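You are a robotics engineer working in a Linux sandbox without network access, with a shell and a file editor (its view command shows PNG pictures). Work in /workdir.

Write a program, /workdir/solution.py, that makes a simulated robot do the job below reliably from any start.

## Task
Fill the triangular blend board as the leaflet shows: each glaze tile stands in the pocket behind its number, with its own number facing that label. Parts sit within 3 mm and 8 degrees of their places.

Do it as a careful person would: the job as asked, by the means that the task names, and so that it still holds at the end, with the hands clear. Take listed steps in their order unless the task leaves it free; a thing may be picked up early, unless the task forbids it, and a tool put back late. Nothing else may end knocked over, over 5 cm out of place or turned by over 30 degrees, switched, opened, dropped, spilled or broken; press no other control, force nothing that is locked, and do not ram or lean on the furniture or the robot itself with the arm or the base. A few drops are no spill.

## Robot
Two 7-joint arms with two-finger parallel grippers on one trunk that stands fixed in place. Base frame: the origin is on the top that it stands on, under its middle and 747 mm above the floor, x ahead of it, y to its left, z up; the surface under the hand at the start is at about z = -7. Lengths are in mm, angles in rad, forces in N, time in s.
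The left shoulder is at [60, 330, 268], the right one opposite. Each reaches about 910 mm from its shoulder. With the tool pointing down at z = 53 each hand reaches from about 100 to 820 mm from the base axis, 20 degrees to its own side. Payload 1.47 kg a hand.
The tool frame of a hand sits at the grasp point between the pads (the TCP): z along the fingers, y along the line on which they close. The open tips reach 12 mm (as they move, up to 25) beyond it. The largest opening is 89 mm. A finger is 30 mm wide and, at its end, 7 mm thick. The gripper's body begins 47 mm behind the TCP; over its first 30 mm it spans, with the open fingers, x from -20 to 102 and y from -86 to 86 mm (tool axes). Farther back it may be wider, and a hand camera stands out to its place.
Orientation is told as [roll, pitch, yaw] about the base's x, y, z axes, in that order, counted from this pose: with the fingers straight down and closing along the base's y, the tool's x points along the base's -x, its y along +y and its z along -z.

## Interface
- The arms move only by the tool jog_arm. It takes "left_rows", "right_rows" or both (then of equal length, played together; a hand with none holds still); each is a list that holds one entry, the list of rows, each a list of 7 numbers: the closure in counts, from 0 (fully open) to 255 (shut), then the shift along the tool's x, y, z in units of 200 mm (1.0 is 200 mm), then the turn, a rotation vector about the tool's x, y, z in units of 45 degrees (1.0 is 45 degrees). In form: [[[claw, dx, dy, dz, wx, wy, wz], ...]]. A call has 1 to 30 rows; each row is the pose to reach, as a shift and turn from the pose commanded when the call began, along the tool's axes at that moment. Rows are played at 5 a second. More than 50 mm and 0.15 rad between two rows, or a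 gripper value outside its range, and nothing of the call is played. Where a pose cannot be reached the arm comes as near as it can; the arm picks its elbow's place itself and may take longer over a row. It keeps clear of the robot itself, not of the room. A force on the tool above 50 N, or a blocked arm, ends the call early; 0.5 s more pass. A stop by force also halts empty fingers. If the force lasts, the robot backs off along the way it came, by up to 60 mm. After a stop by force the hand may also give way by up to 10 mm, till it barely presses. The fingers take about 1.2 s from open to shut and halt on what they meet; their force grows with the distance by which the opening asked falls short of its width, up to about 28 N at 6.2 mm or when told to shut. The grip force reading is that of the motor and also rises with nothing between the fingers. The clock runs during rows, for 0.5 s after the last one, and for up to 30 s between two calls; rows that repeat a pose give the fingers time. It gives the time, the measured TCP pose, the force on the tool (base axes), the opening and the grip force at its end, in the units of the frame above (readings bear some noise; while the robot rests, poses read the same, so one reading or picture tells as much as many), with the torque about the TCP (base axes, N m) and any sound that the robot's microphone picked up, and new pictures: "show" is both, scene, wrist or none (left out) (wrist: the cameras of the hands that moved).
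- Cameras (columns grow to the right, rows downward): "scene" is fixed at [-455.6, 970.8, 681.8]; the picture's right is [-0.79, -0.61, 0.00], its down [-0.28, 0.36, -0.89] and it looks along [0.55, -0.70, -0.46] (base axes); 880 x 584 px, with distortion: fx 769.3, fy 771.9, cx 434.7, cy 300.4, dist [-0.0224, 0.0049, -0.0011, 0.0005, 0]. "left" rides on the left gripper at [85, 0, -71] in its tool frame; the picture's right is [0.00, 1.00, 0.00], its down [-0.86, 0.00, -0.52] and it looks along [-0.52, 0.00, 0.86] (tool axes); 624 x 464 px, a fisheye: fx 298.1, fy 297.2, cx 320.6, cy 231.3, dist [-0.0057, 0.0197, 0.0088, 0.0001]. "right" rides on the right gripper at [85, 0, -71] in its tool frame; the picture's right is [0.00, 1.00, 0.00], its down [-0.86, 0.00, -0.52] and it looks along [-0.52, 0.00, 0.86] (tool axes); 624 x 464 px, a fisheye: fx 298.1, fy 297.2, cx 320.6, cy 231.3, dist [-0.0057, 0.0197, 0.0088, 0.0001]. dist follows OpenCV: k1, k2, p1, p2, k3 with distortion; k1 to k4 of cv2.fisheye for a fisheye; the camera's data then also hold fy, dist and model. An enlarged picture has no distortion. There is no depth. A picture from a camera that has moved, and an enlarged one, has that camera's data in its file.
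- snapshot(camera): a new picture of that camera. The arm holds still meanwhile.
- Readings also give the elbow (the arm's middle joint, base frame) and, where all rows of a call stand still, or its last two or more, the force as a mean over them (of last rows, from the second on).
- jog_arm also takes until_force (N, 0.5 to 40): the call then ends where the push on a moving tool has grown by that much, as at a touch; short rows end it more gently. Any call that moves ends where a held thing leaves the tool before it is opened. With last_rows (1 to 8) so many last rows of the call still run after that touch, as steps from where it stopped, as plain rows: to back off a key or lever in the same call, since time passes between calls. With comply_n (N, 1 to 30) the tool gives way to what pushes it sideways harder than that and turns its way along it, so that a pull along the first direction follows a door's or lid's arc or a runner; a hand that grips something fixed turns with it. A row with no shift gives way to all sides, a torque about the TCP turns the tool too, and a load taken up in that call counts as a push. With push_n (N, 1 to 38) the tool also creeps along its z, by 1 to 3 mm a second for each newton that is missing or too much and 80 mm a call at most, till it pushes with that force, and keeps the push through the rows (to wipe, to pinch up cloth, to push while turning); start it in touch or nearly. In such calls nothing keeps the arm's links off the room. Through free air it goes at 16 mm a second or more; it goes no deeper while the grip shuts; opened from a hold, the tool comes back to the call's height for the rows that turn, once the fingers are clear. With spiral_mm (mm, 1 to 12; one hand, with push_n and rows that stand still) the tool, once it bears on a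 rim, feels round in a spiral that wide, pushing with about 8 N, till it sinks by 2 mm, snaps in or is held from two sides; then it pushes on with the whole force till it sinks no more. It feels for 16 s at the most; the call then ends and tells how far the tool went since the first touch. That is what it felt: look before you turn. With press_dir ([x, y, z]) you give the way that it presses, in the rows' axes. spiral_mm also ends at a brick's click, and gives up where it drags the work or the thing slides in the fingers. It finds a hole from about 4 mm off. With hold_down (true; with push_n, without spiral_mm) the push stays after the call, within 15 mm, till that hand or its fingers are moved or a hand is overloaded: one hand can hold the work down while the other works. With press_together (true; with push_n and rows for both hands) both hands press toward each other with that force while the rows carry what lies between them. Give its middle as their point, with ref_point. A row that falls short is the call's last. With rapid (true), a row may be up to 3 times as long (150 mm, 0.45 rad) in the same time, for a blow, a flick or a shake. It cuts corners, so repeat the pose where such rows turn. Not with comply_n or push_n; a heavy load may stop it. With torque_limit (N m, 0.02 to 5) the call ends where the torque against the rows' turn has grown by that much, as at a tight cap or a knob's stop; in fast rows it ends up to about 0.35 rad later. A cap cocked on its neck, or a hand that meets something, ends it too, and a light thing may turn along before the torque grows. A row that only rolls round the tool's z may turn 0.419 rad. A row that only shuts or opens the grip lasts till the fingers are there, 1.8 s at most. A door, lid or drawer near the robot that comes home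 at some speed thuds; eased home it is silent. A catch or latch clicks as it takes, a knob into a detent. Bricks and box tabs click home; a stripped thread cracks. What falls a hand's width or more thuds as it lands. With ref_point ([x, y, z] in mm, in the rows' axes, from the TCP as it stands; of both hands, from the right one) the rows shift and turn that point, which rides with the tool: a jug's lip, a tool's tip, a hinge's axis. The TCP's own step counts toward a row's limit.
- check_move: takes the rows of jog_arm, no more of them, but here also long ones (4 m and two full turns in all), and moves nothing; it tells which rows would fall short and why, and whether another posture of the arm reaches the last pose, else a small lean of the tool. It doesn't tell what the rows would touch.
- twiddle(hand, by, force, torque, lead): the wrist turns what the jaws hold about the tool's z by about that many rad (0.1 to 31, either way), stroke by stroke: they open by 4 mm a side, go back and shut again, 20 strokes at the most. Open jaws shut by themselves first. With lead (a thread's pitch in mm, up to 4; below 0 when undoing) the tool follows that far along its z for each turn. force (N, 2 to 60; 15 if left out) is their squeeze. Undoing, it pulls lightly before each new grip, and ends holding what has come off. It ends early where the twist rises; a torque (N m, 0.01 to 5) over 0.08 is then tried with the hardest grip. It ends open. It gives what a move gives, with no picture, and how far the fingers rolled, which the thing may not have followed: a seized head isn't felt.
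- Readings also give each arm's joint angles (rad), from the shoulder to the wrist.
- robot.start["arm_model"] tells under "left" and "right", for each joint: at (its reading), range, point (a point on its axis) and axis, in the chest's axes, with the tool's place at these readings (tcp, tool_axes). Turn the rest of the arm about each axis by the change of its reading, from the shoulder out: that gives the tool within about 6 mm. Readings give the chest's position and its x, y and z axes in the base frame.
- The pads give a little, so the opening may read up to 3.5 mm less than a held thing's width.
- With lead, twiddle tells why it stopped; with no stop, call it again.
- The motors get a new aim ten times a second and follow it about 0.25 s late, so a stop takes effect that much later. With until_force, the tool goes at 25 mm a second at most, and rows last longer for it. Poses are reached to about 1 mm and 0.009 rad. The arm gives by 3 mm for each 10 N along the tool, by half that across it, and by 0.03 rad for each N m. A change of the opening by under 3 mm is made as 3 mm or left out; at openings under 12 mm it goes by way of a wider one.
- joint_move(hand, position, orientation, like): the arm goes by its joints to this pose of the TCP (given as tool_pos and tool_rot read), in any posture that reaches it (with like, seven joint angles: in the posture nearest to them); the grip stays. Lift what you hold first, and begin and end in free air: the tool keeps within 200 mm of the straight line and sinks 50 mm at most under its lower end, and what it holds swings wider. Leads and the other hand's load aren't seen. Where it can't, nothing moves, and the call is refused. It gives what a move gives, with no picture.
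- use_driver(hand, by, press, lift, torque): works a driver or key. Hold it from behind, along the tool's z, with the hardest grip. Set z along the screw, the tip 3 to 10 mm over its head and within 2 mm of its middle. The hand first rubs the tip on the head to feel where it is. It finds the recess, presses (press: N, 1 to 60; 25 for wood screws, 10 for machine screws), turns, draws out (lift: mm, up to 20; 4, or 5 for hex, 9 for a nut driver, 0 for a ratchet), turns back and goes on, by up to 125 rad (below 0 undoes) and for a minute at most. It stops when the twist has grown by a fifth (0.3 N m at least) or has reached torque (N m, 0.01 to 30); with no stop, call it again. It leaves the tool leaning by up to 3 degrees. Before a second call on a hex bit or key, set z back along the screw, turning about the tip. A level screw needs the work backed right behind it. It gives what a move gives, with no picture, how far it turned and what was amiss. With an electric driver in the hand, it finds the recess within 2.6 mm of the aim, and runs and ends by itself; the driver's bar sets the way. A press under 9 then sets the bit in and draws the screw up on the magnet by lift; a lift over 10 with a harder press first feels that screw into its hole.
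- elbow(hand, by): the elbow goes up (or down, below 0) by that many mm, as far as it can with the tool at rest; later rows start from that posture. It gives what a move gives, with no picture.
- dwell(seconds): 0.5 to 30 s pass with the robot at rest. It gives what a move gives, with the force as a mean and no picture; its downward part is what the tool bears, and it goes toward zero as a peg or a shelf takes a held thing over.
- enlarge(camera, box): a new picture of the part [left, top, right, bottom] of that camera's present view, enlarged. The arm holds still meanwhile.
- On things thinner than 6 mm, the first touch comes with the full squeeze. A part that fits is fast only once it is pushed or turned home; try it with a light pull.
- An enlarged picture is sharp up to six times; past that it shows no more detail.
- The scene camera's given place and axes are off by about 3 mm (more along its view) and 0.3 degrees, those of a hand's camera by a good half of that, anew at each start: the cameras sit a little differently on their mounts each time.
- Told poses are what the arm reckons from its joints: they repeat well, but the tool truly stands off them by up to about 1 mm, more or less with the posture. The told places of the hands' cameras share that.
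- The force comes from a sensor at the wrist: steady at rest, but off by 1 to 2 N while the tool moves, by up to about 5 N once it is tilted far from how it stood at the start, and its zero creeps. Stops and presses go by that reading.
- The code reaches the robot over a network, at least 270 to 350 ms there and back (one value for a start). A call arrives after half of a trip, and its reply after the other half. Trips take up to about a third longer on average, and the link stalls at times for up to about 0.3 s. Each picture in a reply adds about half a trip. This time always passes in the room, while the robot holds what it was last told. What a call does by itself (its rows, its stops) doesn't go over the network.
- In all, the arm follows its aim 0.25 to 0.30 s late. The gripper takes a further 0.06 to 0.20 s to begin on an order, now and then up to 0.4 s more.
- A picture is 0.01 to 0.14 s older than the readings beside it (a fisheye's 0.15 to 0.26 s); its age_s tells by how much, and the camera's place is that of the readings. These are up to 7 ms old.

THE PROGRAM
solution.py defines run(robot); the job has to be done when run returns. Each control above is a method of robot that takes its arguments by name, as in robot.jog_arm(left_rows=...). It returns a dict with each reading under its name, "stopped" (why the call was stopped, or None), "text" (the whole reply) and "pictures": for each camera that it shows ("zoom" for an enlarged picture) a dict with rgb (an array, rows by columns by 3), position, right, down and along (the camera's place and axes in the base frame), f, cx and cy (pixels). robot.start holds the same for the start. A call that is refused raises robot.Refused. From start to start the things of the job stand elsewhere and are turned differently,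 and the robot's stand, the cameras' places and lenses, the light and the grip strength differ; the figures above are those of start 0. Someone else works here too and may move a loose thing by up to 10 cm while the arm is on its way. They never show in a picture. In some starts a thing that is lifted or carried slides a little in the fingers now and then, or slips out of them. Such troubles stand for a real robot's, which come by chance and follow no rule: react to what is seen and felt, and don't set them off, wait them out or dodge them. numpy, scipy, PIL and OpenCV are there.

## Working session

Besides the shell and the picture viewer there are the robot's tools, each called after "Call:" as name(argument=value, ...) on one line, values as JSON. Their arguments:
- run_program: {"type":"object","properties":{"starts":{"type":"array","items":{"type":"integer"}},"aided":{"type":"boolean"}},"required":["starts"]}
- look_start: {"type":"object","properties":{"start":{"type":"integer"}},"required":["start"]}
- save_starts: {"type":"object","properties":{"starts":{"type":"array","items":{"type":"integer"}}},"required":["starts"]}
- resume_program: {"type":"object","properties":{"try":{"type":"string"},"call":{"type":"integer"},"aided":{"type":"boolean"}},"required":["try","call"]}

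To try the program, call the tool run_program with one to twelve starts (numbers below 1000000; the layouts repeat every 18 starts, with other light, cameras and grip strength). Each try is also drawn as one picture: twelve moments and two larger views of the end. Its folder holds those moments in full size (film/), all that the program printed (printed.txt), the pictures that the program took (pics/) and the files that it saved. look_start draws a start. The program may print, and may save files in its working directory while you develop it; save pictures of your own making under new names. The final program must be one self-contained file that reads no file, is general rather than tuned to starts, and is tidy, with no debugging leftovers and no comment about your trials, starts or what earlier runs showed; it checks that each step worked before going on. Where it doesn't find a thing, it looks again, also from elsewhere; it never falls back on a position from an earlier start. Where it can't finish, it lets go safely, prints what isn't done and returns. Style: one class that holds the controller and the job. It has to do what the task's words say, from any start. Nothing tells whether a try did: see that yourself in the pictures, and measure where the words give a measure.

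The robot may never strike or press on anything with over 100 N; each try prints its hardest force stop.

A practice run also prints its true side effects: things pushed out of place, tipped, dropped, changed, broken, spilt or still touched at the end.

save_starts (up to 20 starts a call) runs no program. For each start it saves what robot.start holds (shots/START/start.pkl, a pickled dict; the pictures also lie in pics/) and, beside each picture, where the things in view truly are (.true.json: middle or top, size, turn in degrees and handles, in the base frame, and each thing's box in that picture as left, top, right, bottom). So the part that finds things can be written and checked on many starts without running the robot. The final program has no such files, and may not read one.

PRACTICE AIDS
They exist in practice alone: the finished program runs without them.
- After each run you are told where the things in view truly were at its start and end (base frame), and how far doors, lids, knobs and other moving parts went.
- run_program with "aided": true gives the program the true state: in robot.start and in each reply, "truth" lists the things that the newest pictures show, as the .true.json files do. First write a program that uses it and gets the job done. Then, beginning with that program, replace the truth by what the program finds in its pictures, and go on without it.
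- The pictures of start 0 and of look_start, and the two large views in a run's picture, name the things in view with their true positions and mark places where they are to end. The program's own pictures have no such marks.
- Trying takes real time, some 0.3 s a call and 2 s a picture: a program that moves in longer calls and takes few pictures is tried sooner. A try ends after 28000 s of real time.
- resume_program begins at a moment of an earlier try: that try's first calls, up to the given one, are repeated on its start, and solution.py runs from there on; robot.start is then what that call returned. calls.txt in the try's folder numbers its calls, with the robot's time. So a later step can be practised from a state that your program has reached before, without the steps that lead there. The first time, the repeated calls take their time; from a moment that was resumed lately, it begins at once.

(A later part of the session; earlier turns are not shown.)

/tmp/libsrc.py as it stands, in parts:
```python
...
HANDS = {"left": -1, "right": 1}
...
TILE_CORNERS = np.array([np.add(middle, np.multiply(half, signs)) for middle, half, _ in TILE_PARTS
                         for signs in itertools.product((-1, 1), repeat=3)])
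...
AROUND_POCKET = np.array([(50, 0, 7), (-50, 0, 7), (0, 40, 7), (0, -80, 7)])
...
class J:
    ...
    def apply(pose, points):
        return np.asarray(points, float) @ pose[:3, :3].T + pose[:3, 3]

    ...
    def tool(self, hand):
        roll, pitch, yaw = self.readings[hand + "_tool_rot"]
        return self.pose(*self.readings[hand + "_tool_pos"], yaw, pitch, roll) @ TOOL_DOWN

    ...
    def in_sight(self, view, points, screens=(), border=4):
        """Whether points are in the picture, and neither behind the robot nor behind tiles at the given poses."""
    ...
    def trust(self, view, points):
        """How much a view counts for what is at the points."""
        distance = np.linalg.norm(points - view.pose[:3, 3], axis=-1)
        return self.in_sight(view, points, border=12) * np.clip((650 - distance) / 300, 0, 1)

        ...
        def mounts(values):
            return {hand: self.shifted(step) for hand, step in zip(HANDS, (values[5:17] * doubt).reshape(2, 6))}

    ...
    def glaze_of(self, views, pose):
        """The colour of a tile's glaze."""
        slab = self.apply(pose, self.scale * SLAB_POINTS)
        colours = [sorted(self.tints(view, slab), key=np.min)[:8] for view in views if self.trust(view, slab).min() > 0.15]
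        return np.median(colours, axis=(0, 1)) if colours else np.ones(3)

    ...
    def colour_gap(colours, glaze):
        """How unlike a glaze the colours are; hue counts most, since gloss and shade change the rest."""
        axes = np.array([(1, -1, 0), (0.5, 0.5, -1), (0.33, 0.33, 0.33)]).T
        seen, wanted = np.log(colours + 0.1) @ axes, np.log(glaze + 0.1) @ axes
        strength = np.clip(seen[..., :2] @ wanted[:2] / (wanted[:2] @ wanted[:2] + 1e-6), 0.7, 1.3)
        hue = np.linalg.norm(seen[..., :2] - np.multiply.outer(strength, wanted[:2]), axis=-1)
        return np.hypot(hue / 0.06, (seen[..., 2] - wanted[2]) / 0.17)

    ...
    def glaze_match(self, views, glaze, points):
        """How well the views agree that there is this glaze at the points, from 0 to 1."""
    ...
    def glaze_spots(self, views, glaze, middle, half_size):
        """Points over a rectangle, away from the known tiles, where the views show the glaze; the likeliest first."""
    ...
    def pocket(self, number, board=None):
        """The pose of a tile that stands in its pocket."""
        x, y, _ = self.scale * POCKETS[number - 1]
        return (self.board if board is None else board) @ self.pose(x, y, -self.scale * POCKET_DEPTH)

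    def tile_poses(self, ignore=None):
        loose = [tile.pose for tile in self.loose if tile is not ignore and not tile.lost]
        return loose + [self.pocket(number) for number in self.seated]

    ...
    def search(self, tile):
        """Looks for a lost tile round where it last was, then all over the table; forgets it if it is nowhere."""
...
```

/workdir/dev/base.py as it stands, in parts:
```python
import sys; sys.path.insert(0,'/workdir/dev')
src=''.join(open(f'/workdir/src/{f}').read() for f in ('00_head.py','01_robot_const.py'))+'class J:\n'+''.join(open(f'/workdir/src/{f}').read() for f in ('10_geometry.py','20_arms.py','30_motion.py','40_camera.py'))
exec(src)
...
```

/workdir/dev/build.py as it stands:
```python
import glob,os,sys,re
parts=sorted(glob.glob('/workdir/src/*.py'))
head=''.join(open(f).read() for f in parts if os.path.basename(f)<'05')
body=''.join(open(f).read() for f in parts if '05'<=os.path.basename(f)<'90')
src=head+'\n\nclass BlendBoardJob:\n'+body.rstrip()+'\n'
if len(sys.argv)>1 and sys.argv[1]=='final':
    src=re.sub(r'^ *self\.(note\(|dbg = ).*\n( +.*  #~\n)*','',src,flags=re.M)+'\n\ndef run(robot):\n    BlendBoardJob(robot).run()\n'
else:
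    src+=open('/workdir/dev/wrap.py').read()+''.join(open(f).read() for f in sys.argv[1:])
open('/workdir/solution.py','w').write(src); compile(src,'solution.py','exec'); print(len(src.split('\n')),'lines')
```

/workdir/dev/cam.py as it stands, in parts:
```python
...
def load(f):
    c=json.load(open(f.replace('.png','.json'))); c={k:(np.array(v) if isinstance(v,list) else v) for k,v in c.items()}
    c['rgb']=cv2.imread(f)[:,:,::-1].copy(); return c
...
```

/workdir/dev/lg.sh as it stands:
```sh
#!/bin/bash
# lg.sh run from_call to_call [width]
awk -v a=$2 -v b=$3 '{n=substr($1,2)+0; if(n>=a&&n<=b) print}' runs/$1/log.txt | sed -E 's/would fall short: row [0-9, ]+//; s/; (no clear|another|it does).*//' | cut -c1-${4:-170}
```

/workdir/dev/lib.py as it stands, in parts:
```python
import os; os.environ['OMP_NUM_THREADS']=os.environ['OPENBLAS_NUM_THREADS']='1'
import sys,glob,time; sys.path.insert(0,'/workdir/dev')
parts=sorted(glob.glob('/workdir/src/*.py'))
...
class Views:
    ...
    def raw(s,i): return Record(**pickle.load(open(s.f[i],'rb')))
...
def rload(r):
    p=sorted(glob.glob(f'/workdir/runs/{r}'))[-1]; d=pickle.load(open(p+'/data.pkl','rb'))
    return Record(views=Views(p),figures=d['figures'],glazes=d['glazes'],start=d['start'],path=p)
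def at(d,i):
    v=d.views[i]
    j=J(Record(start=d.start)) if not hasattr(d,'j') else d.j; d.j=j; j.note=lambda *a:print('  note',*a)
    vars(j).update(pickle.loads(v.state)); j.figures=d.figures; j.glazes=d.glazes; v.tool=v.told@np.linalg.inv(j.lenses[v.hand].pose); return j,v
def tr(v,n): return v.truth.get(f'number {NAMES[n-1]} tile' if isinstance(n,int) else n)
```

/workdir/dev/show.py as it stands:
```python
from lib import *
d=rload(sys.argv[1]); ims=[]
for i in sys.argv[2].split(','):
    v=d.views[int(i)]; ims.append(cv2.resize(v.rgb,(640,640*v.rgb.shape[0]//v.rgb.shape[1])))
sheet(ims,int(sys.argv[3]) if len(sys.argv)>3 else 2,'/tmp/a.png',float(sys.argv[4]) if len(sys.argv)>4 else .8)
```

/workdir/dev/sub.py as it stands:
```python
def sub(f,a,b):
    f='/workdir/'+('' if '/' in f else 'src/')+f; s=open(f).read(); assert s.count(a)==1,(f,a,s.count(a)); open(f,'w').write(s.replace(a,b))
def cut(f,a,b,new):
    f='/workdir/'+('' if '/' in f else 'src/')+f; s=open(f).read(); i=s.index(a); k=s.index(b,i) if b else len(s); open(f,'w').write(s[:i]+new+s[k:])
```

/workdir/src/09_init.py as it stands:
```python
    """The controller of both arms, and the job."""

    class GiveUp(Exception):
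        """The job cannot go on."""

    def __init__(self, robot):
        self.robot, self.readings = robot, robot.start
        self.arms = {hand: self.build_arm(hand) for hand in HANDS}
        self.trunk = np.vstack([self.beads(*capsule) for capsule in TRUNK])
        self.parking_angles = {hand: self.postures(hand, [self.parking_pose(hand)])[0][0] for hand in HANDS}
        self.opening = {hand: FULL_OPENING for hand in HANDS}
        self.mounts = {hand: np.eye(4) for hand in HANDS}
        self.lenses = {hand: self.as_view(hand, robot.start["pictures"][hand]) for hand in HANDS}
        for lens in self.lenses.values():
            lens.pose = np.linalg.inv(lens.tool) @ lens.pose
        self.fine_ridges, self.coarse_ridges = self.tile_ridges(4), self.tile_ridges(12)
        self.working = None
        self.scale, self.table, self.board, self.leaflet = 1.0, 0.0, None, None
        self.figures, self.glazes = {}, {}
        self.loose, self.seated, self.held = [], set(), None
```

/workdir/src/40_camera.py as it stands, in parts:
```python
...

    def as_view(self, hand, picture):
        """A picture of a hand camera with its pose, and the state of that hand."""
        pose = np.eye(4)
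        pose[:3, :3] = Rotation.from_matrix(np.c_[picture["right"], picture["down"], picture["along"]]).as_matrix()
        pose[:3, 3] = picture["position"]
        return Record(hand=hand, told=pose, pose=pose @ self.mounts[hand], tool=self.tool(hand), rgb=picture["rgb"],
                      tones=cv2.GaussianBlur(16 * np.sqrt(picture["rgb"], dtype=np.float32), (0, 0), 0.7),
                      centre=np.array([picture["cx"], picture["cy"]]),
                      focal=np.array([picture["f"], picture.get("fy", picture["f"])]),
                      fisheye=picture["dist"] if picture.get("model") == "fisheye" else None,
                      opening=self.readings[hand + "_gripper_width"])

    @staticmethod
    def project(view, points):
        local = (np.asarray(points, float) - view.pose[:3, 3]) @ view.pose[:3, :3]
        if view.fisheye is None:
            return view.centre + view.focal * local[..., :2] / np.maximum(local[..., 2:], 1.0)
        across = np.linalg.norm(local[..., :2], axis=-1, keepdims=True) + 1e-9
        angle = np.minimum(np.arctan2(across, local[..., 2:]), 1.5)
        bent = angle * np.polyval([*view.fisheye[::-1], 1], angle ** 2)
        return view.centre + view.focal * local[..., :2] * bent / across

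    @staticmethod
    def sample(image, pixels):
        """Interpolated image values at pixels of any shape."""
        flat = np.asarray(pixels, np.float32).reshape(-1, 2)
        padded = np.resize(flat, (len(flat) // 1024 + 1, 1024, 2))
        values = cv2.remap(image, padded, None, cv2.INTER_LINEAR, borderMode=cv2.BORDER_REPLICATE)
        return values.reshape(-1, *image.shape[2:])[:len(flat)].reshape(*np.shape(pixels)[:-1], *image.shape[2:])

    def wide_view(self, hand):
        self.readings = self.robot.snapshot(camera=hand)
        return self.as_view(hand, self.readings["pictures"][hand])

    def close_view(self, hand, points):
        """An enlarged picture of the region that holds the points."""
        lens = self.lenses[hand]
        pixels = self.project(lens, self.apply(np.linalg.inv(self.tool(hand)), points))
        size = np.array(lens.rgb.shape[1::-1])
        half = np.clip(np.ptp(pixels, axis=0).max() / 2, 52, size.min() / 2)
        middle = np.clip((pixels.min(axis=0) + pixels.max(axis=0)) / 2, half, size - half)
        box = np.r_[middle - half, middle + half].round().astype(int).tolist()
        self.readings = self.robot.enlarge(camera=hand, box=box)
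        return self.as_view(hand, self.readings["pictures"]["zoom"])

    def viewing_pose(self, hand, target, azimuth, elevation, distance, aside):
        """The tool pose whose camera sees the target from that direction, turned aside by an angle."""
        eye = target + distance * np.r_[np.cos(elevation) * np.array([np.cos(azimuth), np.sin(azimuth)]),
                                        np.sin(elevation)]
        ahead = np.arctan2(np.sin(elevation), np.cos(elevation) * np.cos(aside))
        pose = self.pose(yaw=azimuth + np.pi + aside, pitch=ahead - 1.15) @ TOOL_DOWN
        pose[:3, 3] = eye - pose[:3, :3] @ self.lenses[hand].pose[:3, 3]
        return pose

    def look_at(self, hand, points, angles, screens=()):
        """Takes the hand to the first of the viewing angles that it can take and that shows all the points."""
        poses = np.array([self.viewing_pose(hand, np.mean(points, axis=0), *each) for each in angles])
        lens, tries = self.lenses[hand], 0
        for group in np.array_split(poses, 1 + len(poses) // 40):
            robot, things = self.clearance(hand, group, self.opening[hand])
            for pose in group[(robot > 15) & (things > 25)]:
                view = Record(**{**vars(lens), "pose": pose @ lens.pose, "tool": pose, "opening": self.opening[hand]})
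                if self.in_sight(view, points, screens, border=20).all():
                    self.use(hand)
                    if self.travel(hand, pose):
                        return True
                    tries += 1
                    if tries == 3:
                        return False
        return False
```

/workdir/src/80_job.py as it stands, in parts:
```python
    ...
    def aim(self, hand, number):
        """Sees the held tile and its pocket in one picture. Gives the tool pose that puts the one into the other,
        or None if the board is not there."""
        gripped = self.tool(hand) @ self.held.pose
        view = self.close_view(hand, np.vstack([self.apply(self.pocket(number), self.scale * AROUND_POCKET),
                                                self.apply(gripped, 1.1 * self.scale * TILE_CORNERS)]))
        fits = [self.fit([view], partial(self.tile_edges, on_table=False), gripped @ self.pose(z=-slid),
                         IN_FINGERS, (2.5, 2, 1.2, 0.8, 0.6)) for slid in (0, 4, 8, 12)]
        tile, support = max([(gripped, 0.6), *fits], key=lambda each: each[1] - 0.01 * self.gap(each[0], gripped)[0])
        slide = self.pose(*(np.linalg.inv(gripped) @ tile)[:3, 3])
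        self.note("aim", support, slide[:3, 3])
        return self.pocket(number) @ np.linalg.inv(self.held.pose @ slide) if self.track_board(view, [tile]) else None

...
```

```bash
cd /workdir && cat > /tmp/e.py <<'EOF'
import sys; sys.path.insert(0,'/workdir/dev')
from sub import *
cut('09_init.py','        self.lenses = {','        self.fine_ridges','''        self.lenses = {hand: np.linalg.inv(self.tool(hand)) @ self.camera_pose(robot.start["pictures"][hand])
                       for hand in HANDS}
        self.first_views = {hand: self.as_view(hand, robot.start["pictures"][hand]) for hand in HANDS}
''')
cut('40_camera.py','    def as_view(','    @staticmethod\n    def project','''    @staticmethod
    def camera_pose(picture):
        pose = np.eye(4)
        pose[:3, :3] = Rotation.from_matrix(np.c_[picture["right"], picture["down"], picture["along"]]).as_matrix()
        pose[:3, 3] = picture["position"]
        return pose

    def as_view(self, hand, picture):
        """A picture of a hand camera with its told and its calibrated pose, and the state of that hand."""
        told = self.camera_pose(picture)
        return Record(hand=hand, told=told, pose=told @ self.mounts[hand], tool=told @ np.linalg.inv(self.lenses[hand]),
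                      opening=self.readings[hand + "_gripper_width"], rgb=picture["rgb"],
                      tones=cv2.GaussianBlur(16 * np.sqrt(picture["rgb"], dtype=np.float32), (0, 0), 0.7),
                      centre=np.array([picture["cx"], picture["cy"]]),
                      focal=np.array([picture["f"], picture.get("fy", picture["f"])]),
                      fisheye=picture["dist"] if picture.get("model") == "fisheye" else None)

    def imagined_view(self, hand, tool):
        """The geometry of the wide view that the hand would have from a tool pose."""
        return Record(**{**vars(self.first_views[hand]), "pose": tool @ self.lenses[hand], "tool": tool,
                         "opening": self.opening[hand]})

''')
cut('40_camera.py','    def wide_view(','    def viewing_pose','''    def wide_view(self, hand):
        return self.as_view(hand, self.robot.snapshot(camera=hand)["pictures"][hand])

    def close_view(self, hand, points):
        """An enlarged picture of the region that holds the points."""
        wide = self.imagined_view(hand, self.tool(hand))
        pixels, size = self.project(wide, points), np.array(wide.rgb.shape[1::-1])
        half = np.clip(np.ptp(pixels, axis=0).max() / 2, 52, size.min() / 2)
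        middle = np.clip((pixels.min(axis=0) + pixels.max(axis=0)) / 2, half, size - half)
        box = np.r_[middle - half, middle + half].round().astype(int).tolist()
        return self.as_view(hand, self.robot.enlarge(camera=hand, box=box)["pictures"]["zoom"])

''')
sub('40_camera.py','self.lenses[hand].pose[:3, 3]','self.lenses[hand][:3, 3]')
sub('40_camera.py','lens, tries = self.lenses[hand], 0','tries = 0')
sub('40_camera.py','''                view = Record(**{**vars(lens), "pose": pose @ lens.pose, "tool": pose, "opening": self.opening[hand]})
                if self.in_sight(view, points''','''                if self.in_sight(self.imagined_view(hand, pose), points''')
cut('80_job.py','        gripped = self.tool(hand) @ self.held.pose\n','        fits = [','''        corners = self.apply(self.tool(hand) @ self.held.pose, 1.1 * self.scale * TILE_CORNERS)
        view = self.close_view(hand, np.vstack([self.apply(self.pocket(number), self.scale * AROUND_POCKET), corners]))
        gripped = view.tool @ self.held.pose
''')
sub('dev/lib.py','j.lenses[v.hand].pose','j.lenses[v.hand]')
sub('dev/build.py',"    src=re.sub(r'^ *self\\.(note\\(|dbg = ).*\\n( +.*  #~\\n)*','',src,flags=re.M)","    src=re.sub(r'^( *self\\.(note\\(|dbg = ).*|.*  #~)\\n','',src,flags=re.M)")
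EOF
python3 /tmp/e.py && grep -n "lenses" src/* dev/*.py | cut -c1-140; python3 dev/build.py
```

```text
src/09_init.py:13:        self.lenses = {hand: np.linalg.inv(self.tool(hand)) @ self.camera_pose(robot.start["pictures"][hand])
src/40_camera.py:13:        return Record(hand=hand, told=told, pose=told @ self.mounts[hand], tool=told @ np.linalg.inv(self.lenses[hand]),
src/40_camera.py:22:        return Record(**{**vars(self.first_views[hand]), "pose": tool @ self.lenses[hand], "tool": tool,
src/40_camera.py:61:        pose[:3, 3] = eye - pose[:3, :3] @ self.lenses[hand][:3, 3]
dev/data.py:13:    return Record(views=V,T=T,lenses=d['lenses'],start=d['start'])
dev/gather2.py:7:        self.lenses = {h: self.as_view(h, robot.start['pictures'][h]) for h in HANDS}
dev/gather2.py:8:        for h in HANDS: self.lenses[h].pose = np.linalg.inv(self.tool(h)) @ self.lenses[h].pose
dev/gather2.py:57:    pickle.dump(dict(views=D, truth=T, lenses={h: j.lenses[h].pose for h in HANDS}, start={k: v for k, v in robot.start.it
dev/lib.py:32:    vars(j).update(pickle.loads(v.state)); j.figures=d.figures; j.glazes=d.glazes; v.tool=v.told@np.linalg.inv(j.lenses[v.hand
1610 lines
```

Call:
run_program(starts=[3,11], aided=true)

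```text
start 3: the program ran to its end; ended at 2473 s after 1185 calls; force stops 0; side effects: none; picture: runs/017_start3/film.png
truly, at the start (base frame, mm): number one tile middle [385.0, 306.0, 22.0], turned -77.0 degrees; number two tile middle [350.0, -300.0, 21.0], turned -103.0 degrees; number three tile middle [320.0, 279.0, 22.0], turned -94.0 degrees; number four tile middle [161.0, -178.0, 22.0], turned -71.0 degrees; number five tile middle [165.0, 410.0, 22.0], turned 139.0 degrees; number six tile middle [410.0, -133.0, 22.0], turned -82.0 degrees; number seven tile middle [135.0, 239.0, 22.0], turned -69.0 degrees; number eight tile middle [445.0, 329.0, 21.0], turned -101.0 degrees; number nine tile middle [300.0, 360.0, 21.0], turned -91.0 degrees; number ten tile middle [477.0, -179.0, 21.0], turned -98.0 degrees; number eleven tile middle [430.0, -200.0, 22.0], turned -107.0 degrees; number thirteen tile middle [456.0, 442.0, 22.0], turned -102.0 degrees; number fourteen tile middle [212.0, -289.0, 22.0], turned -42.0 degrees; number fifteen tile middle [338.0, -152.0, 22.0], turned -112.0 degrees; leaflet middle [640.0, -12.0, 122.0], turned -87.0 degrees; blend board middle [366.0, 66.0, 6.0], turned -89.0 degrees
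truly, at the end (base frame, mm): number one tile middle [476.0, 69.0, 45.0], turned -88.0 degrees; number two tile middle [423.0, 98.0, 45.0], turned -89.0 degrees; number three tile middle [424.0, 38.0, 45.0], turned -89.0 degrees; number four tile middle [176.0, 113.0, 1.0], turned -163.0 degrees; number five tile middle [369.0, 67.0, 45.0], turned -89.0 degrees; number six tile middle [370.0, 6.0, 45.0], turned -88.0 degrees; number seven tile middle [314.0, 157.0, 45.0], turned -88.0 degrees; number eight tile middle [315.0, 96.0, 45.0], turned -88.0 degrees; number nine tile middle [316.0, 36.0, 44.0], turned -89.0 degrees; number ten tile middle [317.0, -26.0, 44.0], turned -88.0 degrees; number eleven tile middle [259.0, 187.0, 45.0], turned -89.0 degrees; number twelve tile middle [260.0, 125.0, 45.0], turned -89.0 degrees; number thirteen tile middle [261.0, 64.0, 45.0], turned -89.0 degrees; number fourteen tile middle [263.0, 3.0, 45.0], turned -89.0 degrees; number fifteen tile middle [265.0, -57.0, 45.0], turned -89.0 degrees; blend board middle [365.0, 67.0, 6.0], turned -89.0 degrees
Not done: tiles [4] are not in their pockets.

start 11: the program ran to its end; ended at 6126 s after 2373 calls; force stops 0; side effects: none; picture: runs/017_start11/film.png
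truly, at the start (base frame, mm): number one tile middle [318.0, 266.0, 20.0], turned -96.0 degrees; number two tile middle [179.0, -292.0, 20.0], turned -77.0 degrees; number three tile middle [378.0, 287.0, 20.0], turned -74.0 degrees; number four tile middle [213.0, -171.0, 21.0], turned -67.0 degrees; number five tile middle [193.0, 386.0, 21.0], turned -107.0 degrees; number six tile middle [391.0, -169.0, 21.0], turned -53.0 degrees; number seven tile middle [176.0, 227.0, 20.0], turned -84.0 degrees; number eight tile middle [501.0, 315.0, 20.0], turned -75.0 degrees; number nine tile middle [350.0, 340.0, 20.0], turned -134.0 degrees; number ten tile middle [344.0, -238.0, 20.0], turned -122.0 degrees; number eleven tile middle [463.0, -247.0, 21.0], turned -80.0 degrees; number twelve tile middle [139.0, 426.0, 20.0], turned -89.0 degrees; number thirteen tile middle [259.0, 290.0, 20.0], turned -89.0 degrees; number fourteen tile middle [292.0, -169.0, 21.0], turned 90.0 degrees; number fifteen tile middle [341.0, -181.0, 21.0], turned -87.0 degrees; blend board middle [378.0, 51.0, 5.0], turned -88.0 degrees
truly, at the end (base frame, mm): number one tile middle [483.0, 54.0, 42.0], turned -89.0 degrees; number two tile middle [431.0, 81.0, 42.0], turned -88.0 degrees; number three tile middle [433.0, 24.0, 42.0], turned -89.0 degrees; number four tile middle [380.0, 110.0, 43.0], turned -89.0 degrees; number five tile middle [228.0, 429.0, 7.0], turned 37.0 degrees; number six tile middle [383.0, -7.0, 43.0], turned -88.0 degrees; number seven tile middle [328.0, 137.0, 42.0], turned -88.0 degrees; number eight tile middle [329.0, 79.0, 42.0], turned -88.0 degrees; number nine tile middle [381.0, 38.0, 29.0], turned -83.0 degrees; number ten tile middle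 [332.0, -37.0, 42.0], turned -89.0 degrees; number eleven tile middle [276.0, 165.0, 43.0], turned -88.0 degrees; number twelve tile middle [278.0, 107.0, 42.0], turned -89.0 degrees; number thirteen tile middle [280.0, 49.0, 42.0], turned -88.0 degrees; number fourteen tile middle [280.0, -10.0, 43.0], turned -88.0 degrees; number fifteen tile middle [282.0, -67.0, 43.0], turned -89.0 degrees; blend board middle [378.0, 51.0, 5.0], turned -88.0 degrees
RuntimeError('too much trouble')
```

```bash
cd /workdir && grep -E "TESTDROP|DROPPED|SEARCH|stray|ROOM|NOT DONE|MOVED|UNSEAT|DOUBT|STOP|REFUSED|END|plan .* False|SOUND" runs/017_start3/log.txt | cut -c1-200 | head -90
```

```text
[161 t313] TESTDROP
[161 t313] DROPPED [383.1 133.9 220.9]
[161 t313] SEARCH [383.39 134.07 166.06]
[177 t341] stray [([383.0, 135.0, 53.0], 1.22), ([383.0, 135.0, 53.0], 1.22)] TRUE [383.0, 135.0, 52.0] 0
[177 t341] plan 3 None False left 1 -1 0.0 [382.82 134.53  23.4 ] 1.0 [150.   -53.8   -7.41]
[209 t399] TESTDROP
[209 t399] DROPPED [260.1 -17.6 220.2]
[209 t399] SEARCH [260.16 -17.67 165.66]
[228 t446] stray [([281.0, 29.0, 41.0], 1.08)] TRUE [282.0, 30.0, 38.0] 90
[228 t446] plan 3 None False left 0 1 -0.6 [258.21   9.66  42.11] -0.05 [150.   -53.72  -7.41]
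[304 t606] plan 5 5 False left 1 -1 -0.45 [166.55 410.37  -7.41] 1.0 [150.   -53.63  -7.41]
[366 t733] TESTDROP
[366 t733] DROPPED [ 408.9 -132.3  220.2]
[366 t733] SEARCH [ 408.87 -132.08  165.49]
[382 t762] stray [([413.0, -132.0, 23.0], 1.32), ([413.0, -132.0, 23.0], 1.32)] TRUE [413.0, -133.0, 22.0] 0
[402 t811] TESTDROP
[402 t811] DROPPED [371.3   7.  219.9]
[402 t811] SEARCH [371.36   6.76 165.98]
[418 t837] stray [([362.0, 7.0, 33.0], 1.24), ([363.0, 8.0, 33.0], 1.25)] TRUE [361.0, 7.0, 31.0] 97
[418 t837] plan 6 None False right 1 -1 -0.75 [392.25   9.99  36.  ] -0.11 [150.   -53.51  -7.41]
[459 t933] TESTDROP
[459 t933] DROPPED [371.2   5.4 220.2]
[459 t933] SEARCH [371.11   4.57 165.77]
[477 t975] stray [([331.0, 51.0, 40.0], 1.15)] TRUE [330.0, 52.0, 38.0] 91
[477 t975] plan 6 None False right 0 1 -0.6 [351.42  29.62  40.6 ] -0.03 [150.   -53.88  -7.41]
[494 t1027] TESTDROP
[494 t1027] DROPPED [316.   66.8 220.3]
[494 t1027] SEARCH [351.41  30.15 206.55]
[510 t1051] stray [([339.0, 79.0, 39.0], 1.1), ([339.0, 78.0, 39.0], 1.08)] TRUE [339.0, 78.0, 38.0] 91
[510 t1051] ROOM 5 [369.33  66.78  15.58]
[510 t1051] plan 5 5 False left 1 -1 0.0 [369.33  66.78  15.58] 1.0 [150.   -53.22  -7.41]
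[529 t1121] ROOM 4 [367.84 127.67  15.58]
[529 t1121] plan 4 4 False left 1 -1 0.0 [367.84 127.67  15.58] 1.0 [150.    46.78  -7.41]
[544 t1157] TESTDROP
[544 t1157] DROPPED [223.   73.7 220.4]
[544 t1157] SEARCH [222.63  73.79 165.89]
[548 t1167] MOVED t5 [369.0, 67.0, 45.0] -90.0 -> [151.0, -54.0, 22.0] -89.0 tilt 0
[564 t1209] stray [([176.0, 112.0, 2.0], 1.15), ([176.0, 112.0, 1.0], 1.06)] TRUE [176.0, 113.0, 1.0] 97
[564 t1209] plan 4 None False left 0 1 -0.6 [341.13  48.58  39.03] 0.0 [430.   -93.15  -7.41]
[577 t1251] ROOM None [135.45 239.45  -7.63]
[577 t1251] plan 4 None False left 0 -1 -0.45 [135.45 239.45  -7.63] 1.0 [390.   246.85  -7.41]
[581 t1271] MOVED t6 [339.0, 78.0, 38.0] 93.0 -> [432.0, -94.0, 22.0] 152.0 tilt 0
[591 t1289] ROOM None [185.58  84.11   6.39]
[591 t1289] ROOM None [185.58  84.11   6.39]
[591 t1289] ROOM None [185.58  84.11   6.39]
[591 t1289] ROOM None [185.58  84.11   6.39]
[591 t1289] ROOM None [185.58  84.11   6.39]
[591 t1289] ROOM None [185.58  84.11   6.39]
[591 t1289] ROOM None [185.58  84.11   6.39]
[591 t1289] ROOM None [185.58  84.11   6.39]
[591 t1289] ROOM None [185.58  84.11   6.39]
[591 t1289] ROOM None [185.58  84.11   6.39]
[591 t1289] ROOM None [185.58  84.11   6.39]
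[591 t1289] ROOM None [185.58  84.11   6.39]
[591 t1289] NOT DONE 4
[595 t1323] MOVED t7 [135.0, 239.0, 22.0] -69.0 -> [391.0, 247.0, 22.0] -88.0 tilt 0
[784 t1656] plan 12 12 False left 2 -1 0.6 [102.04 419.1   -7.41] 1.0 [150.   -52.64  -7.41]
[788 t1666] plan 12 12 False left 2 1 -0.75 [102.04 419.1   -7.41] 1.0 [150.   -52.64  -7.41]
[926 t1902] ROOM 12 [261.3  124.92  15.58]
[926 t1902] plan 12 12 False left 0 -1 0.0 [261.3  124.92  15.58] 1.0 [150.   -53.5   -7.41]
[945 t1956] ROOM 11 [259.89 185.81  15.58]
[945 t1956] plan 11 11 False left 0 -1 0.0 [259.89 185.81  15.58] 1.0 [ 410.   -113.5    -7.41]
[959 t1994] ROOM 13 [262.71  64.03  15.58]
[959 t1994] plan 13 13 False left 0 -1 0.0 [262.71  64.03  15.58] 1.0 [ 330.   -173.5    -7.41]
[972 t2031] ROOM None [185.58  84.11   6.39]
[972 t2031] ROOM None [185.58  84.11   6.39]
[972 t2031] ROOM None [185.58  84.11   6.39]
[972 t2031] ROOM None [185.58  84.11   6.39]
[972 t2031] NOT DONE 4
[976 t2063] MOVED t12 [261.0, 125.0, 45.0] -89.0 -> [150.0, -55.0, 22.0] -89.0 tilt 0
[976 t2063] MOVED t13 [262.0, 64.0, 45.0] -89.0 -> [330.0, -174.0, 22.0] -89.0 tilt 0
[1054 t2190] ROOM 12 [261.32 125.87  15.58]
[1054 t2190] plan 12 12 False left 0 -1 0.0 [261.32 125.87  15.58] 1.0 [150.   -52.85  -7.41]
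[1073 t2243] ROOM 11 [260.08 186.77  15.58]
[1073 t2243] plan 11 11 False left 0 -1 0.0 [260.08 186.77  15.58] 1.0 [ 410.   -112.85   -7.41]
[1087 t2279] ROOM 13 [262.55  64.98  15.58]
[1087 t2279] plan 13 13 False left 0 -1 0.0 [262.55  64.98  15.58] 1.0 [ 330.   -172.85   -7.41]
[1100 t2314] ROOM None [185.58  84.11   6.39]
[1100 t2314] ROOM None [185.58  84.11   6.39]
[1100 t2314] ROOM None [185.58  84.11   6.39]
[1100 t2314] ROOM None [185.58  84.11   6.39]
[1100 t2314] NOT DONE 4
[1104 t2346] MOVED t12 [261.0, 126.0, 45.0] -89.0 -> [151.0, -53.0, 22.0] -88.0 tilt 0
[1104 t2346] MOVED t13 [261.0, 64.0, 45.0] -89.0 -> [330.0, -173.0, 22.0] -89.0 tilt 0
[1185 t2473] END cpu 890.54 seated 14 BAD {4: [11.6, -191.8, -43.9, -74, 97]}
```

```bash
cd /workdir && grep -E "TESTDROP|stray|ROOM|NOT DONE|MOVED|UNSEAT|DOUBT|STOP|REFUSED|END|plan .* False|SOUND" runs/017_start11/log.txt | uniq | cut -c1-150 | head -70
```

```text
[129 t256] plan 2 2 False right 1 1 -0.45 [ 178.87 -291.24   -8.63] 1.0 [150.    51.25  -8.63]
[187 t346] SOUND ['heard: thud']
[190 t352] TESTDROP
[206 t380] stray [([393.0, 212.0, 23.0], 1.01), ([393.0, 212.0, 23.0], 1.01)] TRUE [393.0, 212.0, 20.0] 0
[271 t498] TESTDROP
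[288 t530] stray [] TRUE [228.0, 429.0, 7.0] 91
[342 t648] stray [] TRUE [228.0, 429.0, 7.0] 91
[359 t712] stray [] TRUE [228.0, 429.0, 7.0] 91
[372 t768] stray [] TRUE [228.0, 429.0, 7.0] 91
[372 t768] NOT DONE 5
[422 t898] stray [] TRUE [383.0, -7.0, 43.0] 0
[484 t1041] stray [] TRUE [383.0, -7.0, 43.0] 0
[502 t1116] stray [] TRUE [383.0, -7.0, 43.0] 0
[520 t1190] stray [([252.0, 111.0, 51.0], 1.0)] TRUE [383.0, -7.0, 43.0] 0
[520 t1190] ROOM 4 [379.53 108.18  13.27]
[520 t1190] plan 4 4 False left 0 -1 0.0 [379.53 108.18  13.27] 1.0 [150.   -49.8   -8.63]
[534 t1242] plan 4 None False left 4 -1 -0.6 [254.18 110.66  80.78] -1.0 [409.17 260.18  13.76]
[561 t1306] stray [] TRUE [150.0, -49.0, 21.0] 0
[623 t1452] stray [] TRUE [150.0, -49.0, 21.0] 0
[641 t1526] stray [] TRUE [150.0, -49.0, 21.0] 0
[659 t1602] stray [] TRUE [150.0, -49.0, 21.0] 0
[659 t1602] NOT DONE 4
[677 t1676] stray [] TRUE [150.0, -49.0, 21.0] 0
[739 t1822] stray [] TRUE [150.0, -49.0, 21.0] 0
[757 t1897] stray [] TRUE [150.0, -49.0, 21.0] 0
[775 t1969] stray [] TRUE [150.0, -49.0, 21.0] 0
[775 t1969] NOT DONE 7
[788 t2016] STOP jog_arm stopped in row 3 (left hand): the held thing left the tool; the commanded pose is now the measured one [500.0, 315.1, 144.3]
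[804 t2048] stray [([489.0, 252.0, 7.0], 1.0), ([489.0, 252.0, 7.0], 1.01)] TRUE [489.0, 254.0, 7.0] 91
[804 t2048] plan 8 None False left 0 1 0.75 [495.46 280.78   8.5 ] -0.05 [ 430.   -129.98   -8.63]
[886 t2229] TESTDROP
[904 t2273] stray [] TRUE [381.0, 38.0, 29.0] 97
[961 t2394] stray [] TRUE [381.0, 38.0, 29.0] 97
[979 t2468] stray [] TRUE [381.0, 38.0, 29.0] 97
[995 t2526] stray [] TRUE [381.0, 38.0, 29.0] 97
[995 t2526] NOT DONE 9
[1043 t2651] stray [([330.0, 35.0, 36.0], 0.69)] TRUE [332.0, -37.0, 42.0] 0
[1105 t2794] stray [] TRUE [332.0, -37.0, 42.0] 0
[1123 t2869] stray [] TRUE [332.0, -37.0, 42.0] 0
[1141 t2943] stray [] TRUE [332.0, -37.0, 42.0] 0
[1141 t2943] NOT DONE 11
[1172 t3046] stray [] TRUE [332.0, -37.0, 42.0] 0
[1234 t3191] stray [] TRUE [332.0, -37.0, 42.0] 0
[1252 t3265] stray [] TRUE [332.0, -37.0, 42.0] 0
[1270 t3340] stray [] TRUE [332.0, -37.0, 42.0] 0
[1270 t3340] NOT DONE 12
[1292 t3411] TESTDROP
[1308 t3441] stray [([289.0, 138.0, 41.0], 0.88), ([203.0, 316.0, 1.0], 0.88), ([203.0, 316.0, 1.0], 0.9), ([177.0, 226.0, 21.0], 0.94), ([177.0, 226.
[1308 t3441] stray [] TRUE [203.0, 317.0, 0.0] 97
[1321 t3492] stray [] TRUE [203.0, 317.0, 0.0] 97
[1383 t3635] stray [] TRUE [203.0, 317.0, 0.0] 97
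[1401 t3710] stray [] TRUE [203.0, 317.0, 0.0] 97
[1419 t3784] UNSEATED 8
[1419 t3784] stray [] TRUE [203.0, 317.0, 0.0] 97
[1419 t3784] stray [([329.0, 79.0, 44.0], 0.81)] TRUE [203.0, 317.0, 0.0] 97
[1441 t3863] stray [] TRUE [203.0, 317.0, 0.0] 97
[1503 t4005] stray [] TRUE [203.0, 317.0, 0.0] 97
[1519 t4064] stray [([202.0, 317.0, 1.0], 0.8), ([202.0, 317.0, 1.0], 0.8)] TRUE [203.0, 317.0, 0.0] 97
[1539 t4136] stray [] TRUE [203.0, 317.0, 0.0] 97
[1539 t4136] NOT DONE 13
[1615 t4285] TESTDROP
[1633 t4328] stray [([148.0, -49.0, 22.0], 1.06), ([148.0, -49.0, 22.0], 1.05)] TRUE [149.0, -49.0, 21.0] 0
[1651 t4364] TESTDROP
[1670 t4413] stray [([255.0, -8.0, 52.0], 1.06), ([253.0, -8.0, 52.0], 0.87)] TRUE [256.0, -7.0, 50.0] 0
[1670 t4413] plan 4 None False left 1 -1 0.0 [254.95  -7.45  22.14] 1.0 [150.    50.44  -8.63]
[1724 t4529] stray [] TRUE [380.0, 110.0, 43.0] 0
[1778 t4644] stray [] TRUE [380.0, 110.0, 43.0] 0
[1795 t4706] stray [] TRUE [380.0, 110.0, 43.0] 0
[1808 t4761] stray [] TRUE [380.0, 110.0, 43.0] 0
[1808 t4761] NOT DONE 5
```

```bash
cd /workdir && dev/lg.sh 017_start11 0 135 150 | grep -v "view" | head -30; dev/lg.sh 017_start11 268 290 100 | grep view;  dev/lg.sh 017_start11 886 905 100 | grep view
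```

```text
[46 t65] strain [1. 1. 0. 0. 0.]
[74 t140] strain [1. 1. 1. 1. 1. 1. 1. 1. 2. 1. 1. 1.]
[74 t140] calibrated 6 12 [380.91  51.65  19.87] 1.0 -8.63 15 0.85
[83 t174] read 1.0 1 [0.94 0.62] 
[83 t174] plan 1 1 True left 0 -1 0.0 [318.27 266.66  -8.63] 1.0
[88 t180] pregrasp 0.96 [ 0.36 -0.09 -0.01]
[91 t187] grasp 12.0 12.3 [0.2, -0.1, 0.0] [0.11 0.53 0.74]
[96 t192] aim 1.0 [ 0.13 -0.52 -0.41] TRUE [ 0.4  0.3 -1.7] 0
[98 t194] aim 1.0 [ 0.22 -0.5  -0.38] TRUE [ 0.6 -0.2 -1.3] 0
[100 t199] down [-0.21 -0.18  0.5 ]
[103 t202] verify 0.89 [ 0.02 -0.19  0.  ] TRUE [0.7, -0.5, -0.0, -1, 0]
[114 t230] read 0.98 2 [0.97 0.75] 
[114 t230] plan 2 2 True right 0 -1 0.75 [ 178.87 -291.24   -8.63] 1.0
[115 t230] SHORT right hand (row 29: the arm would meet the robot's body; short by 8.0 mm and 0.052 rad
[116 t230] SHORT right hand (row 28: the arm would meet the robot's body; short by 7.0 mm and 0.017 rad
[117 t230] SHORT right hand (row 28: the arm would meet the robot's body; short by 32.0 mm and 0.0 rad
[117 t230] detour right [ 177.59 -285.94   89.22]
[124 t245] SHORT right hand (row 4: the arm would meet the robot's body; short by 12.0 mm and 0.0 rad
[124 t245] plan 2 2 True right 0 1 -0.75 [ 178.87 -291.24   -8.63] 1.0
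[129 t256] SHORT right hand (row 4: the arm would meet the robot's body; short by 12.0 mm and 0.0 rad
[129 t256] plan 2 2 False right 1 1 -0.45 [ 178.87 -291.24   -8.63] 1.0 [150.    51.25  -8.63]
[134 t264] pregrasp 0.98 [ 0.28 -0.91 -0.03]
Traceback (most recent call last):
  File "solution.py", line 1605, in run
    try: j.run()
         ~~~~~^^
  File "solution.py", line 1527, in run
    self.fill_board()
    ~~~~~~~~~~~~~~~^^
  File "solution.py", line 1503, in fill_board
[275 t506]   view 48 views_around left
[278 t511]   view 49 views_around left
[281 t515]   view 50 views_around left
[285 t526]   view 51 views_around left
[288 t530]   view 52 views_around left
[889 t2236]   view 196 views_around left
[893 t2247]   view 197 views_around left
[897 t2258]   view 198 views_around left
[901 t2269]   view 199 views_around left
[904 t2273]   view 200 views_around left
```

```bash
cd /workdir/dev && python3 show.py 017_start11 48,49,50,196,197,198 3 .6 && python3 -c "
from lib import *
d=rload('017_start11')
j,v=at(d,48)
for n,g in d.glazes.items():
    t=tr(v,n); 
    m=[x for x in j.loose if np.linalg.norm(j.middle(x.pose)-t['centre'])<15]
    print(n,g,[(x.glaze,round(float(j.colour_gap(x.glaze,g)),1)) for x in m])
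"; cat t_stray.py
```

```text
1 [0.18 0.34 0.69] []
2 [0.38 0.32 0.67] []
3 [0.24 0.53 0.61] []
4 [0.52 0.29 0.58] []
5 [0.45 0.46 0.48] []
6 [0.32 0.6  0.43] [(array([0.43, 0.6 , 0.54]), 1.8)]
7 [0.63 0.27 0.42] [(array([0.48, 0.29, 0.25]), 5.2)]
8 [0.55 0.34 0.31] [(array([0.56, 0.43, 0.33]), 2.4)]
9 [0.55 0.57 0.31] [(array([0.46, 0.49, 0.32]), 0.8)]
10 [0.69 0.78 0.31] [(array([0.63, 0.7 , 0.41]), 1.6)]
11 [0.77 0.25 0.35] [(array([0.74, 0.32, 0.2 ]), 8.5)]
12 [0.84 0.33 0.31] [(array([0.61, 0.35, 0.2 ]), 5.8)]
13 [0.92 0.49 0.25] [(array([0.66, 0.47, 0.23]), 2.3)]
14 [1.   0.71 0.28] [(array([0.83, 0.7 , 0.34]), 1.4)]
15 [1.   0.88 0.34] [(array([0.89, 0.86, 0.39]), 1.0)]
from lib import *
def cases(d):
    grp=[]
    for i in range(len(d.views)+1):
        w=d.views.raw(i) if i<len(d.views) else None
        if grp and (w is None or w.kind!='views_around' or len(grp)==4): yield grp; grp=[]
        if w and w.kind=='views_around': grp.append(i)
ims=[]
for a in sys.argv[1:]:
    r,*rest=a.split(':'); d=rload(r)
    idx=[int(i) for i in rest[0].split(',')]
    j,v=at(d,idx[-1]); V=[d.views[i] for i in idx]; n=int(rest[1]) if len(rest)>1 else v.number; t=tr(v,n); print(a,t['centre'],t.get('tilt'))
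    c=np.array(t['centre']); g=j.glazes[n]
    t0=time.time(); p=j.stray_tile(V,g,c[:2],(170,170)); print(None if p is None else (j.middle(p),p[2,:3],j.likeness(V,g,p[None])),round(time.time()-t0))
    for w in (V+V)[:4]:
        im=w.rgb if p is None else draw(j,w,j.apply(p,j.tile_edges(w,p,j.tile_poses())[:,:3]),(255,255,0),r=20); ims.append(cv2.getRectSubPix(im,(220,220),tuple(j.project(w,c))))
sheet(ims,4,os.environ.get('OUT','/tmp/a.png'))
```

View /tmp/a.png

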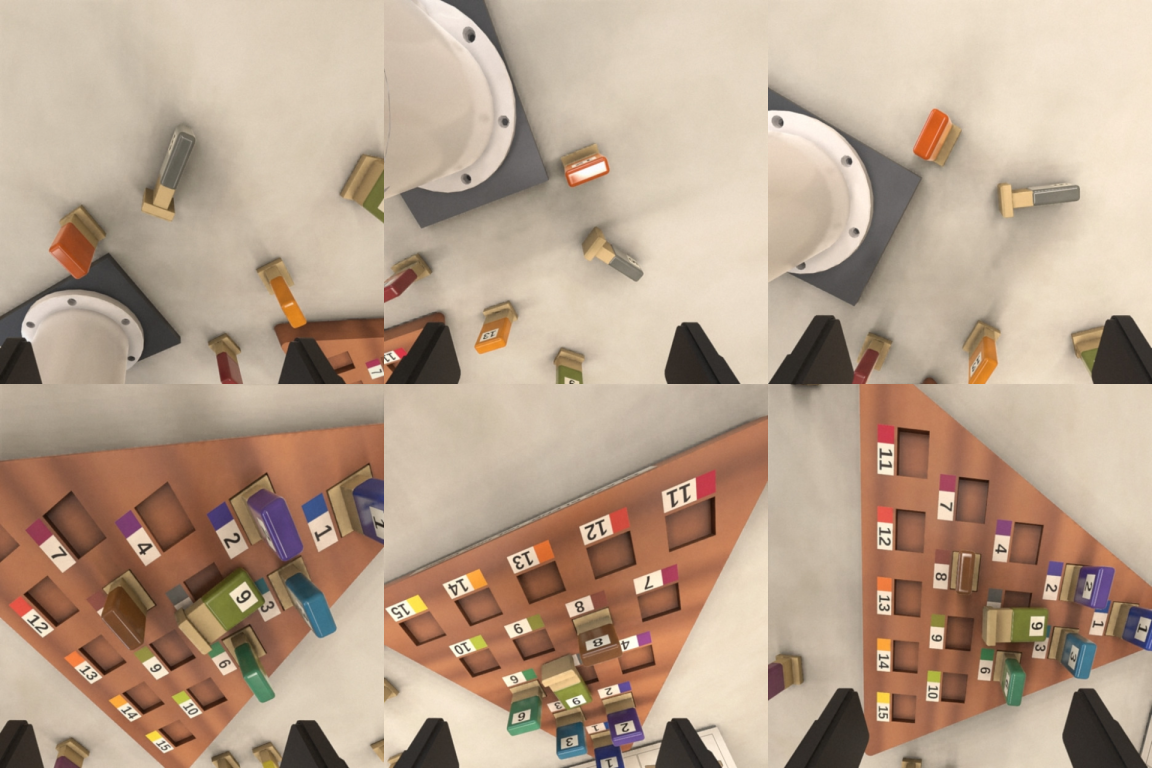

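```bash
cd /workdir/dev && cat > cases.py <<'EOF'
from lib import *
import re
def own_glazes(d):
    f=d.path+'/own.pkl'
    if os.path.exists(f): return pickle.load(open(f,'rb'))
    G={}
    for i in range(len(d.views)):
        if d.views.raw(i).kind!='inspect' or i+1>=len(d.views): continue
        j,_=at(d,i+1); v=d.views[i]
        for t in j.loose:
            if t.number and t.number not in G and j.trust(v,j.middle(t.pose)[None])[0]>.5: G[t.number]=j.glaze_of([v],t.pose)
    pickle.dump(G,open(f,'wb')); return G
def drops(d):
    L=open(d.path+'/log.txt').read().split('\n'); out=[]
    for k,l in enumerate(L):
        if 'DROPPED' in l:
            idx=[]
            for m in L[k+1:]:
                if 'view' in m and 'views_around' in m: idx.append(int(re.search(r'view (\d+)',m).group(1)))
                elif 'stray' in m or 'view' in m or 'plan' in m: break
            if idx: out.append(idx[:5])
    return out
def stray_truth(j,v):
    known=[j.middle(p) for p in j.tile_poses()]; lost=[t for t in j.loose if t.lost]
    c=[(np.linalg.norm(np.subtract(tr(v,n)['centre'],lost[-1].pose[:3,3])[:2]),n) for n in range(1,16) if tr(v,n) and min(np.linalg.norm(k-tr(v,n)['centre']) for k in known)>12]
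    return (lost[-1].number or min(c)[1]), lost[-1]
EOF
cat > /tmp/t.py <<'EOF'
import sys; sys.path.insert(0,'/workdir/dev')
from cases import *
for r in sys.argv[1:]:
    d=rload(r); G=own_glazes(d)
    for idx in drops(d):
        j,v=at(d,idx[-1]); V=[d.views[i] for i in idx]; n,lost=stray_truth(j,v); t=tr(v,n); c=np.array(t['centre'])
        out=[]
        for g in (d.glazes[n],G.get(n,lost.glaze)):
            s=j.glaze_spots(V,g,lost.pose[:2,3],(170,170)); k=np.flatnonzero(np.linalg.norm((s-c)[:,:2],axis=1)<28)
            out.append((int(k[0]),round(float(j.glaze_match(V,g,s[k[:1]])[0]),2),len(s)) if len(k) else None)
        print(r,idx[0],n,c,t.get('tilt'),out,d.glazes[n],G.get(n))
EOF
python3 /tmp/t.py 017_start11 017_start3
```

```text
017_start11 31 3 [393. 212.  20.] 0 [(0, 0.82, 2), (0, 0.76, 17)] [0.24 0.53 0.61] [0.26 0.4  0.52]
017_start11 48 5 [228. 429.   7.] 91 [(2, 0.89, 20), (0, 0.95, 18)] [0.45 0.46 0.48] [0.47 0.47 0.45]
017_start11 180 8 [489. 254.   7.] 91 [(0, 0.65, 22), (0, 0.73, 22)] [0.55 0.34 0.31] [0.45 0.33 0.22]
017_start11 196 9 [381.  38.  29.] 97 [(0, 0.94, 34), (0, 0.91, 35)] [0.55 0.57 0.31] [0.46 0.5  0.27]
017_start11 301 13 [203. 317.   0.] 97 [(3, 0.53, 6), (0, 0.94, 6)] [0.92 0.49 0.25] [0.79 0.52 0.2 ]
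017_start11 384 4 [149. -49.  21.] 0 [(0, 0.74, 12), (0, 0.87, 15)] [0.52 0.29 0.58] [0.57 0.39 0.56]
017_start11 391 4 [256.  -7.  50.] 0 [(0, 0.75, 12), (0, 0.71, 24)] [0.52 0.29 0.58] [0.57 0.39 0.56]
017_start3 30 3 [383. 135.  52.] 0 [(0, 0.94, 15), (0, 0.88, 15)] [0.29 0.5  0.62] [0.24 0.41 0.49]
017_start3 37 3 [282.  30.  38.] 90 [(0, 0.93, 8), (0, 0.84, 13)] [0.29 0.5  0.62] [0.24 0.41 0.49]
017_start3 61 6 [ 413. -133.   22.] 0 [(0, 0.9, 31), (0, 0.85, 31)] [0.35 0.57 0.48] [0.31 0.48 0.41]
017_start3 68 6 [361.   7.  31.] 97 [(0, 0.91, 28), (0, 0.81, 26)] [0.35 0.57 0.48] [0.31 0.48 0.41]
017_start3 75 6 [330.  52.  38.] 91 [(0, 0.89, 28), (0, 0.81, 28)] [0.35 0.57 0.48] [0.31 0.48 0.41]
017_start3 80 6 [339.  78.  38.] 91 [(0, 0.81, 25), (0, 0.72, 28)] [0.35 0.57 0.48] [0.31 0.48 0.41]
017_start3 85 4 [176. 113.   1.] 97 [(0, 0.97, 25), (0, 0.88, 25)] [0.51 0.33 0.52] [0.42 0.29 0.44]
```

```bash
cd /workdir/dev && python3 t_stray.py 017_start11:48,49,50,51,52:5 017_start11:196,197,198,199,200:9 | cut -c1-150
```

```text
017_start11:48,49,50,51,52:5 [228.0, 429.0, 7.0] 91
  note spot [128.   384.    -4.63] [([124.0, 394.0, 8.0], 0.24)]
  note spot [128.   384.    -4.63] [([113.0, 378.0, -3.0], 0.45)]
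  note spot [128.   274.    -4.63] [([114.0, 279.0, -5.0], 0.48)]
  note spot [128.   274.    -4.63] [([126.0, 290.0, -6.0], 0.33)]
  note spot [238.   434.    15.37] [([229.0, 429.0, 7.0], 0.58)]
  note spot [238.   434.    15.37] [([228.0, 429.0, 7.0], 0.57)]
  note spot [168.   259.     5.37] [([162.0, 253.0, 9.0], 0.19)]
  note spot [168.   259.     5.37] [([174.0, 250.0, 29.0], 0.42)]
  note spot [193.   259.    65.37] [([177.0, 243.0, 18.0], 0.27)]
  note spot [193.   259.    65.37] [([180.0, 240.0, 15.0], 0.35)]
  note spot [223.   259.    35.37] [([246.0, 269.0, 7.0], 0.21)]
  note spot [223.   259.    35.37] [([222.0, 231.0, 10.0], 0.23)]
  note stray [([229.0, 429.0, 7.0], 1.01)]
(array([229.02, 428.95,   7.17]), array([-1.  , -0.01, -0.02]), array([1.04])) 78
017_start11:196,197,198,199,200:9 [381.0, 38.0, 29.0] 97
  note spot [386.    38.    35.37] [([384.0, 26.0, 37.0], 0.46)]
  note spot [386.    38.    35.37] [([383.0, 30.0, 40.0], 0.46)]
  note spot [311.    33.    30.37] [([316.0, 51.0, 35.0], 0.33)]
  note spot [311.    33.    30.37] [([317.0, 55.0, 27.0], 0.41)]
  note spot [311.   -22.    30.37] [([289.0, -35.0, 26.0], 0.36)]
  note spot [311.   -22.    30.37] [([295.0, -15.0, 43.0], 0.35)]
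  note spot [331.    13.    70.37] [([331.0, 21.0, 47.0], 0.46)]
  note spot [331.    13.    70.37] [([336.0, 26.0, 43.0], 0.54)]
  note spot [ 346.   -132.     30.37] [([341.0, -152.0, 5.0], 0.29)]
  note spot [ 346.   -132.     30.37] [([346.0, -158.0, 12.0], 0.4)]
  note spot [466.    53.    35.37] [([483.0, 55.0, 20.0], 0.53)]
  note spot [466.    53.    35.37] [([450.0, 34.0, 46.0], 0.37)]
  note stray []
None 72
```

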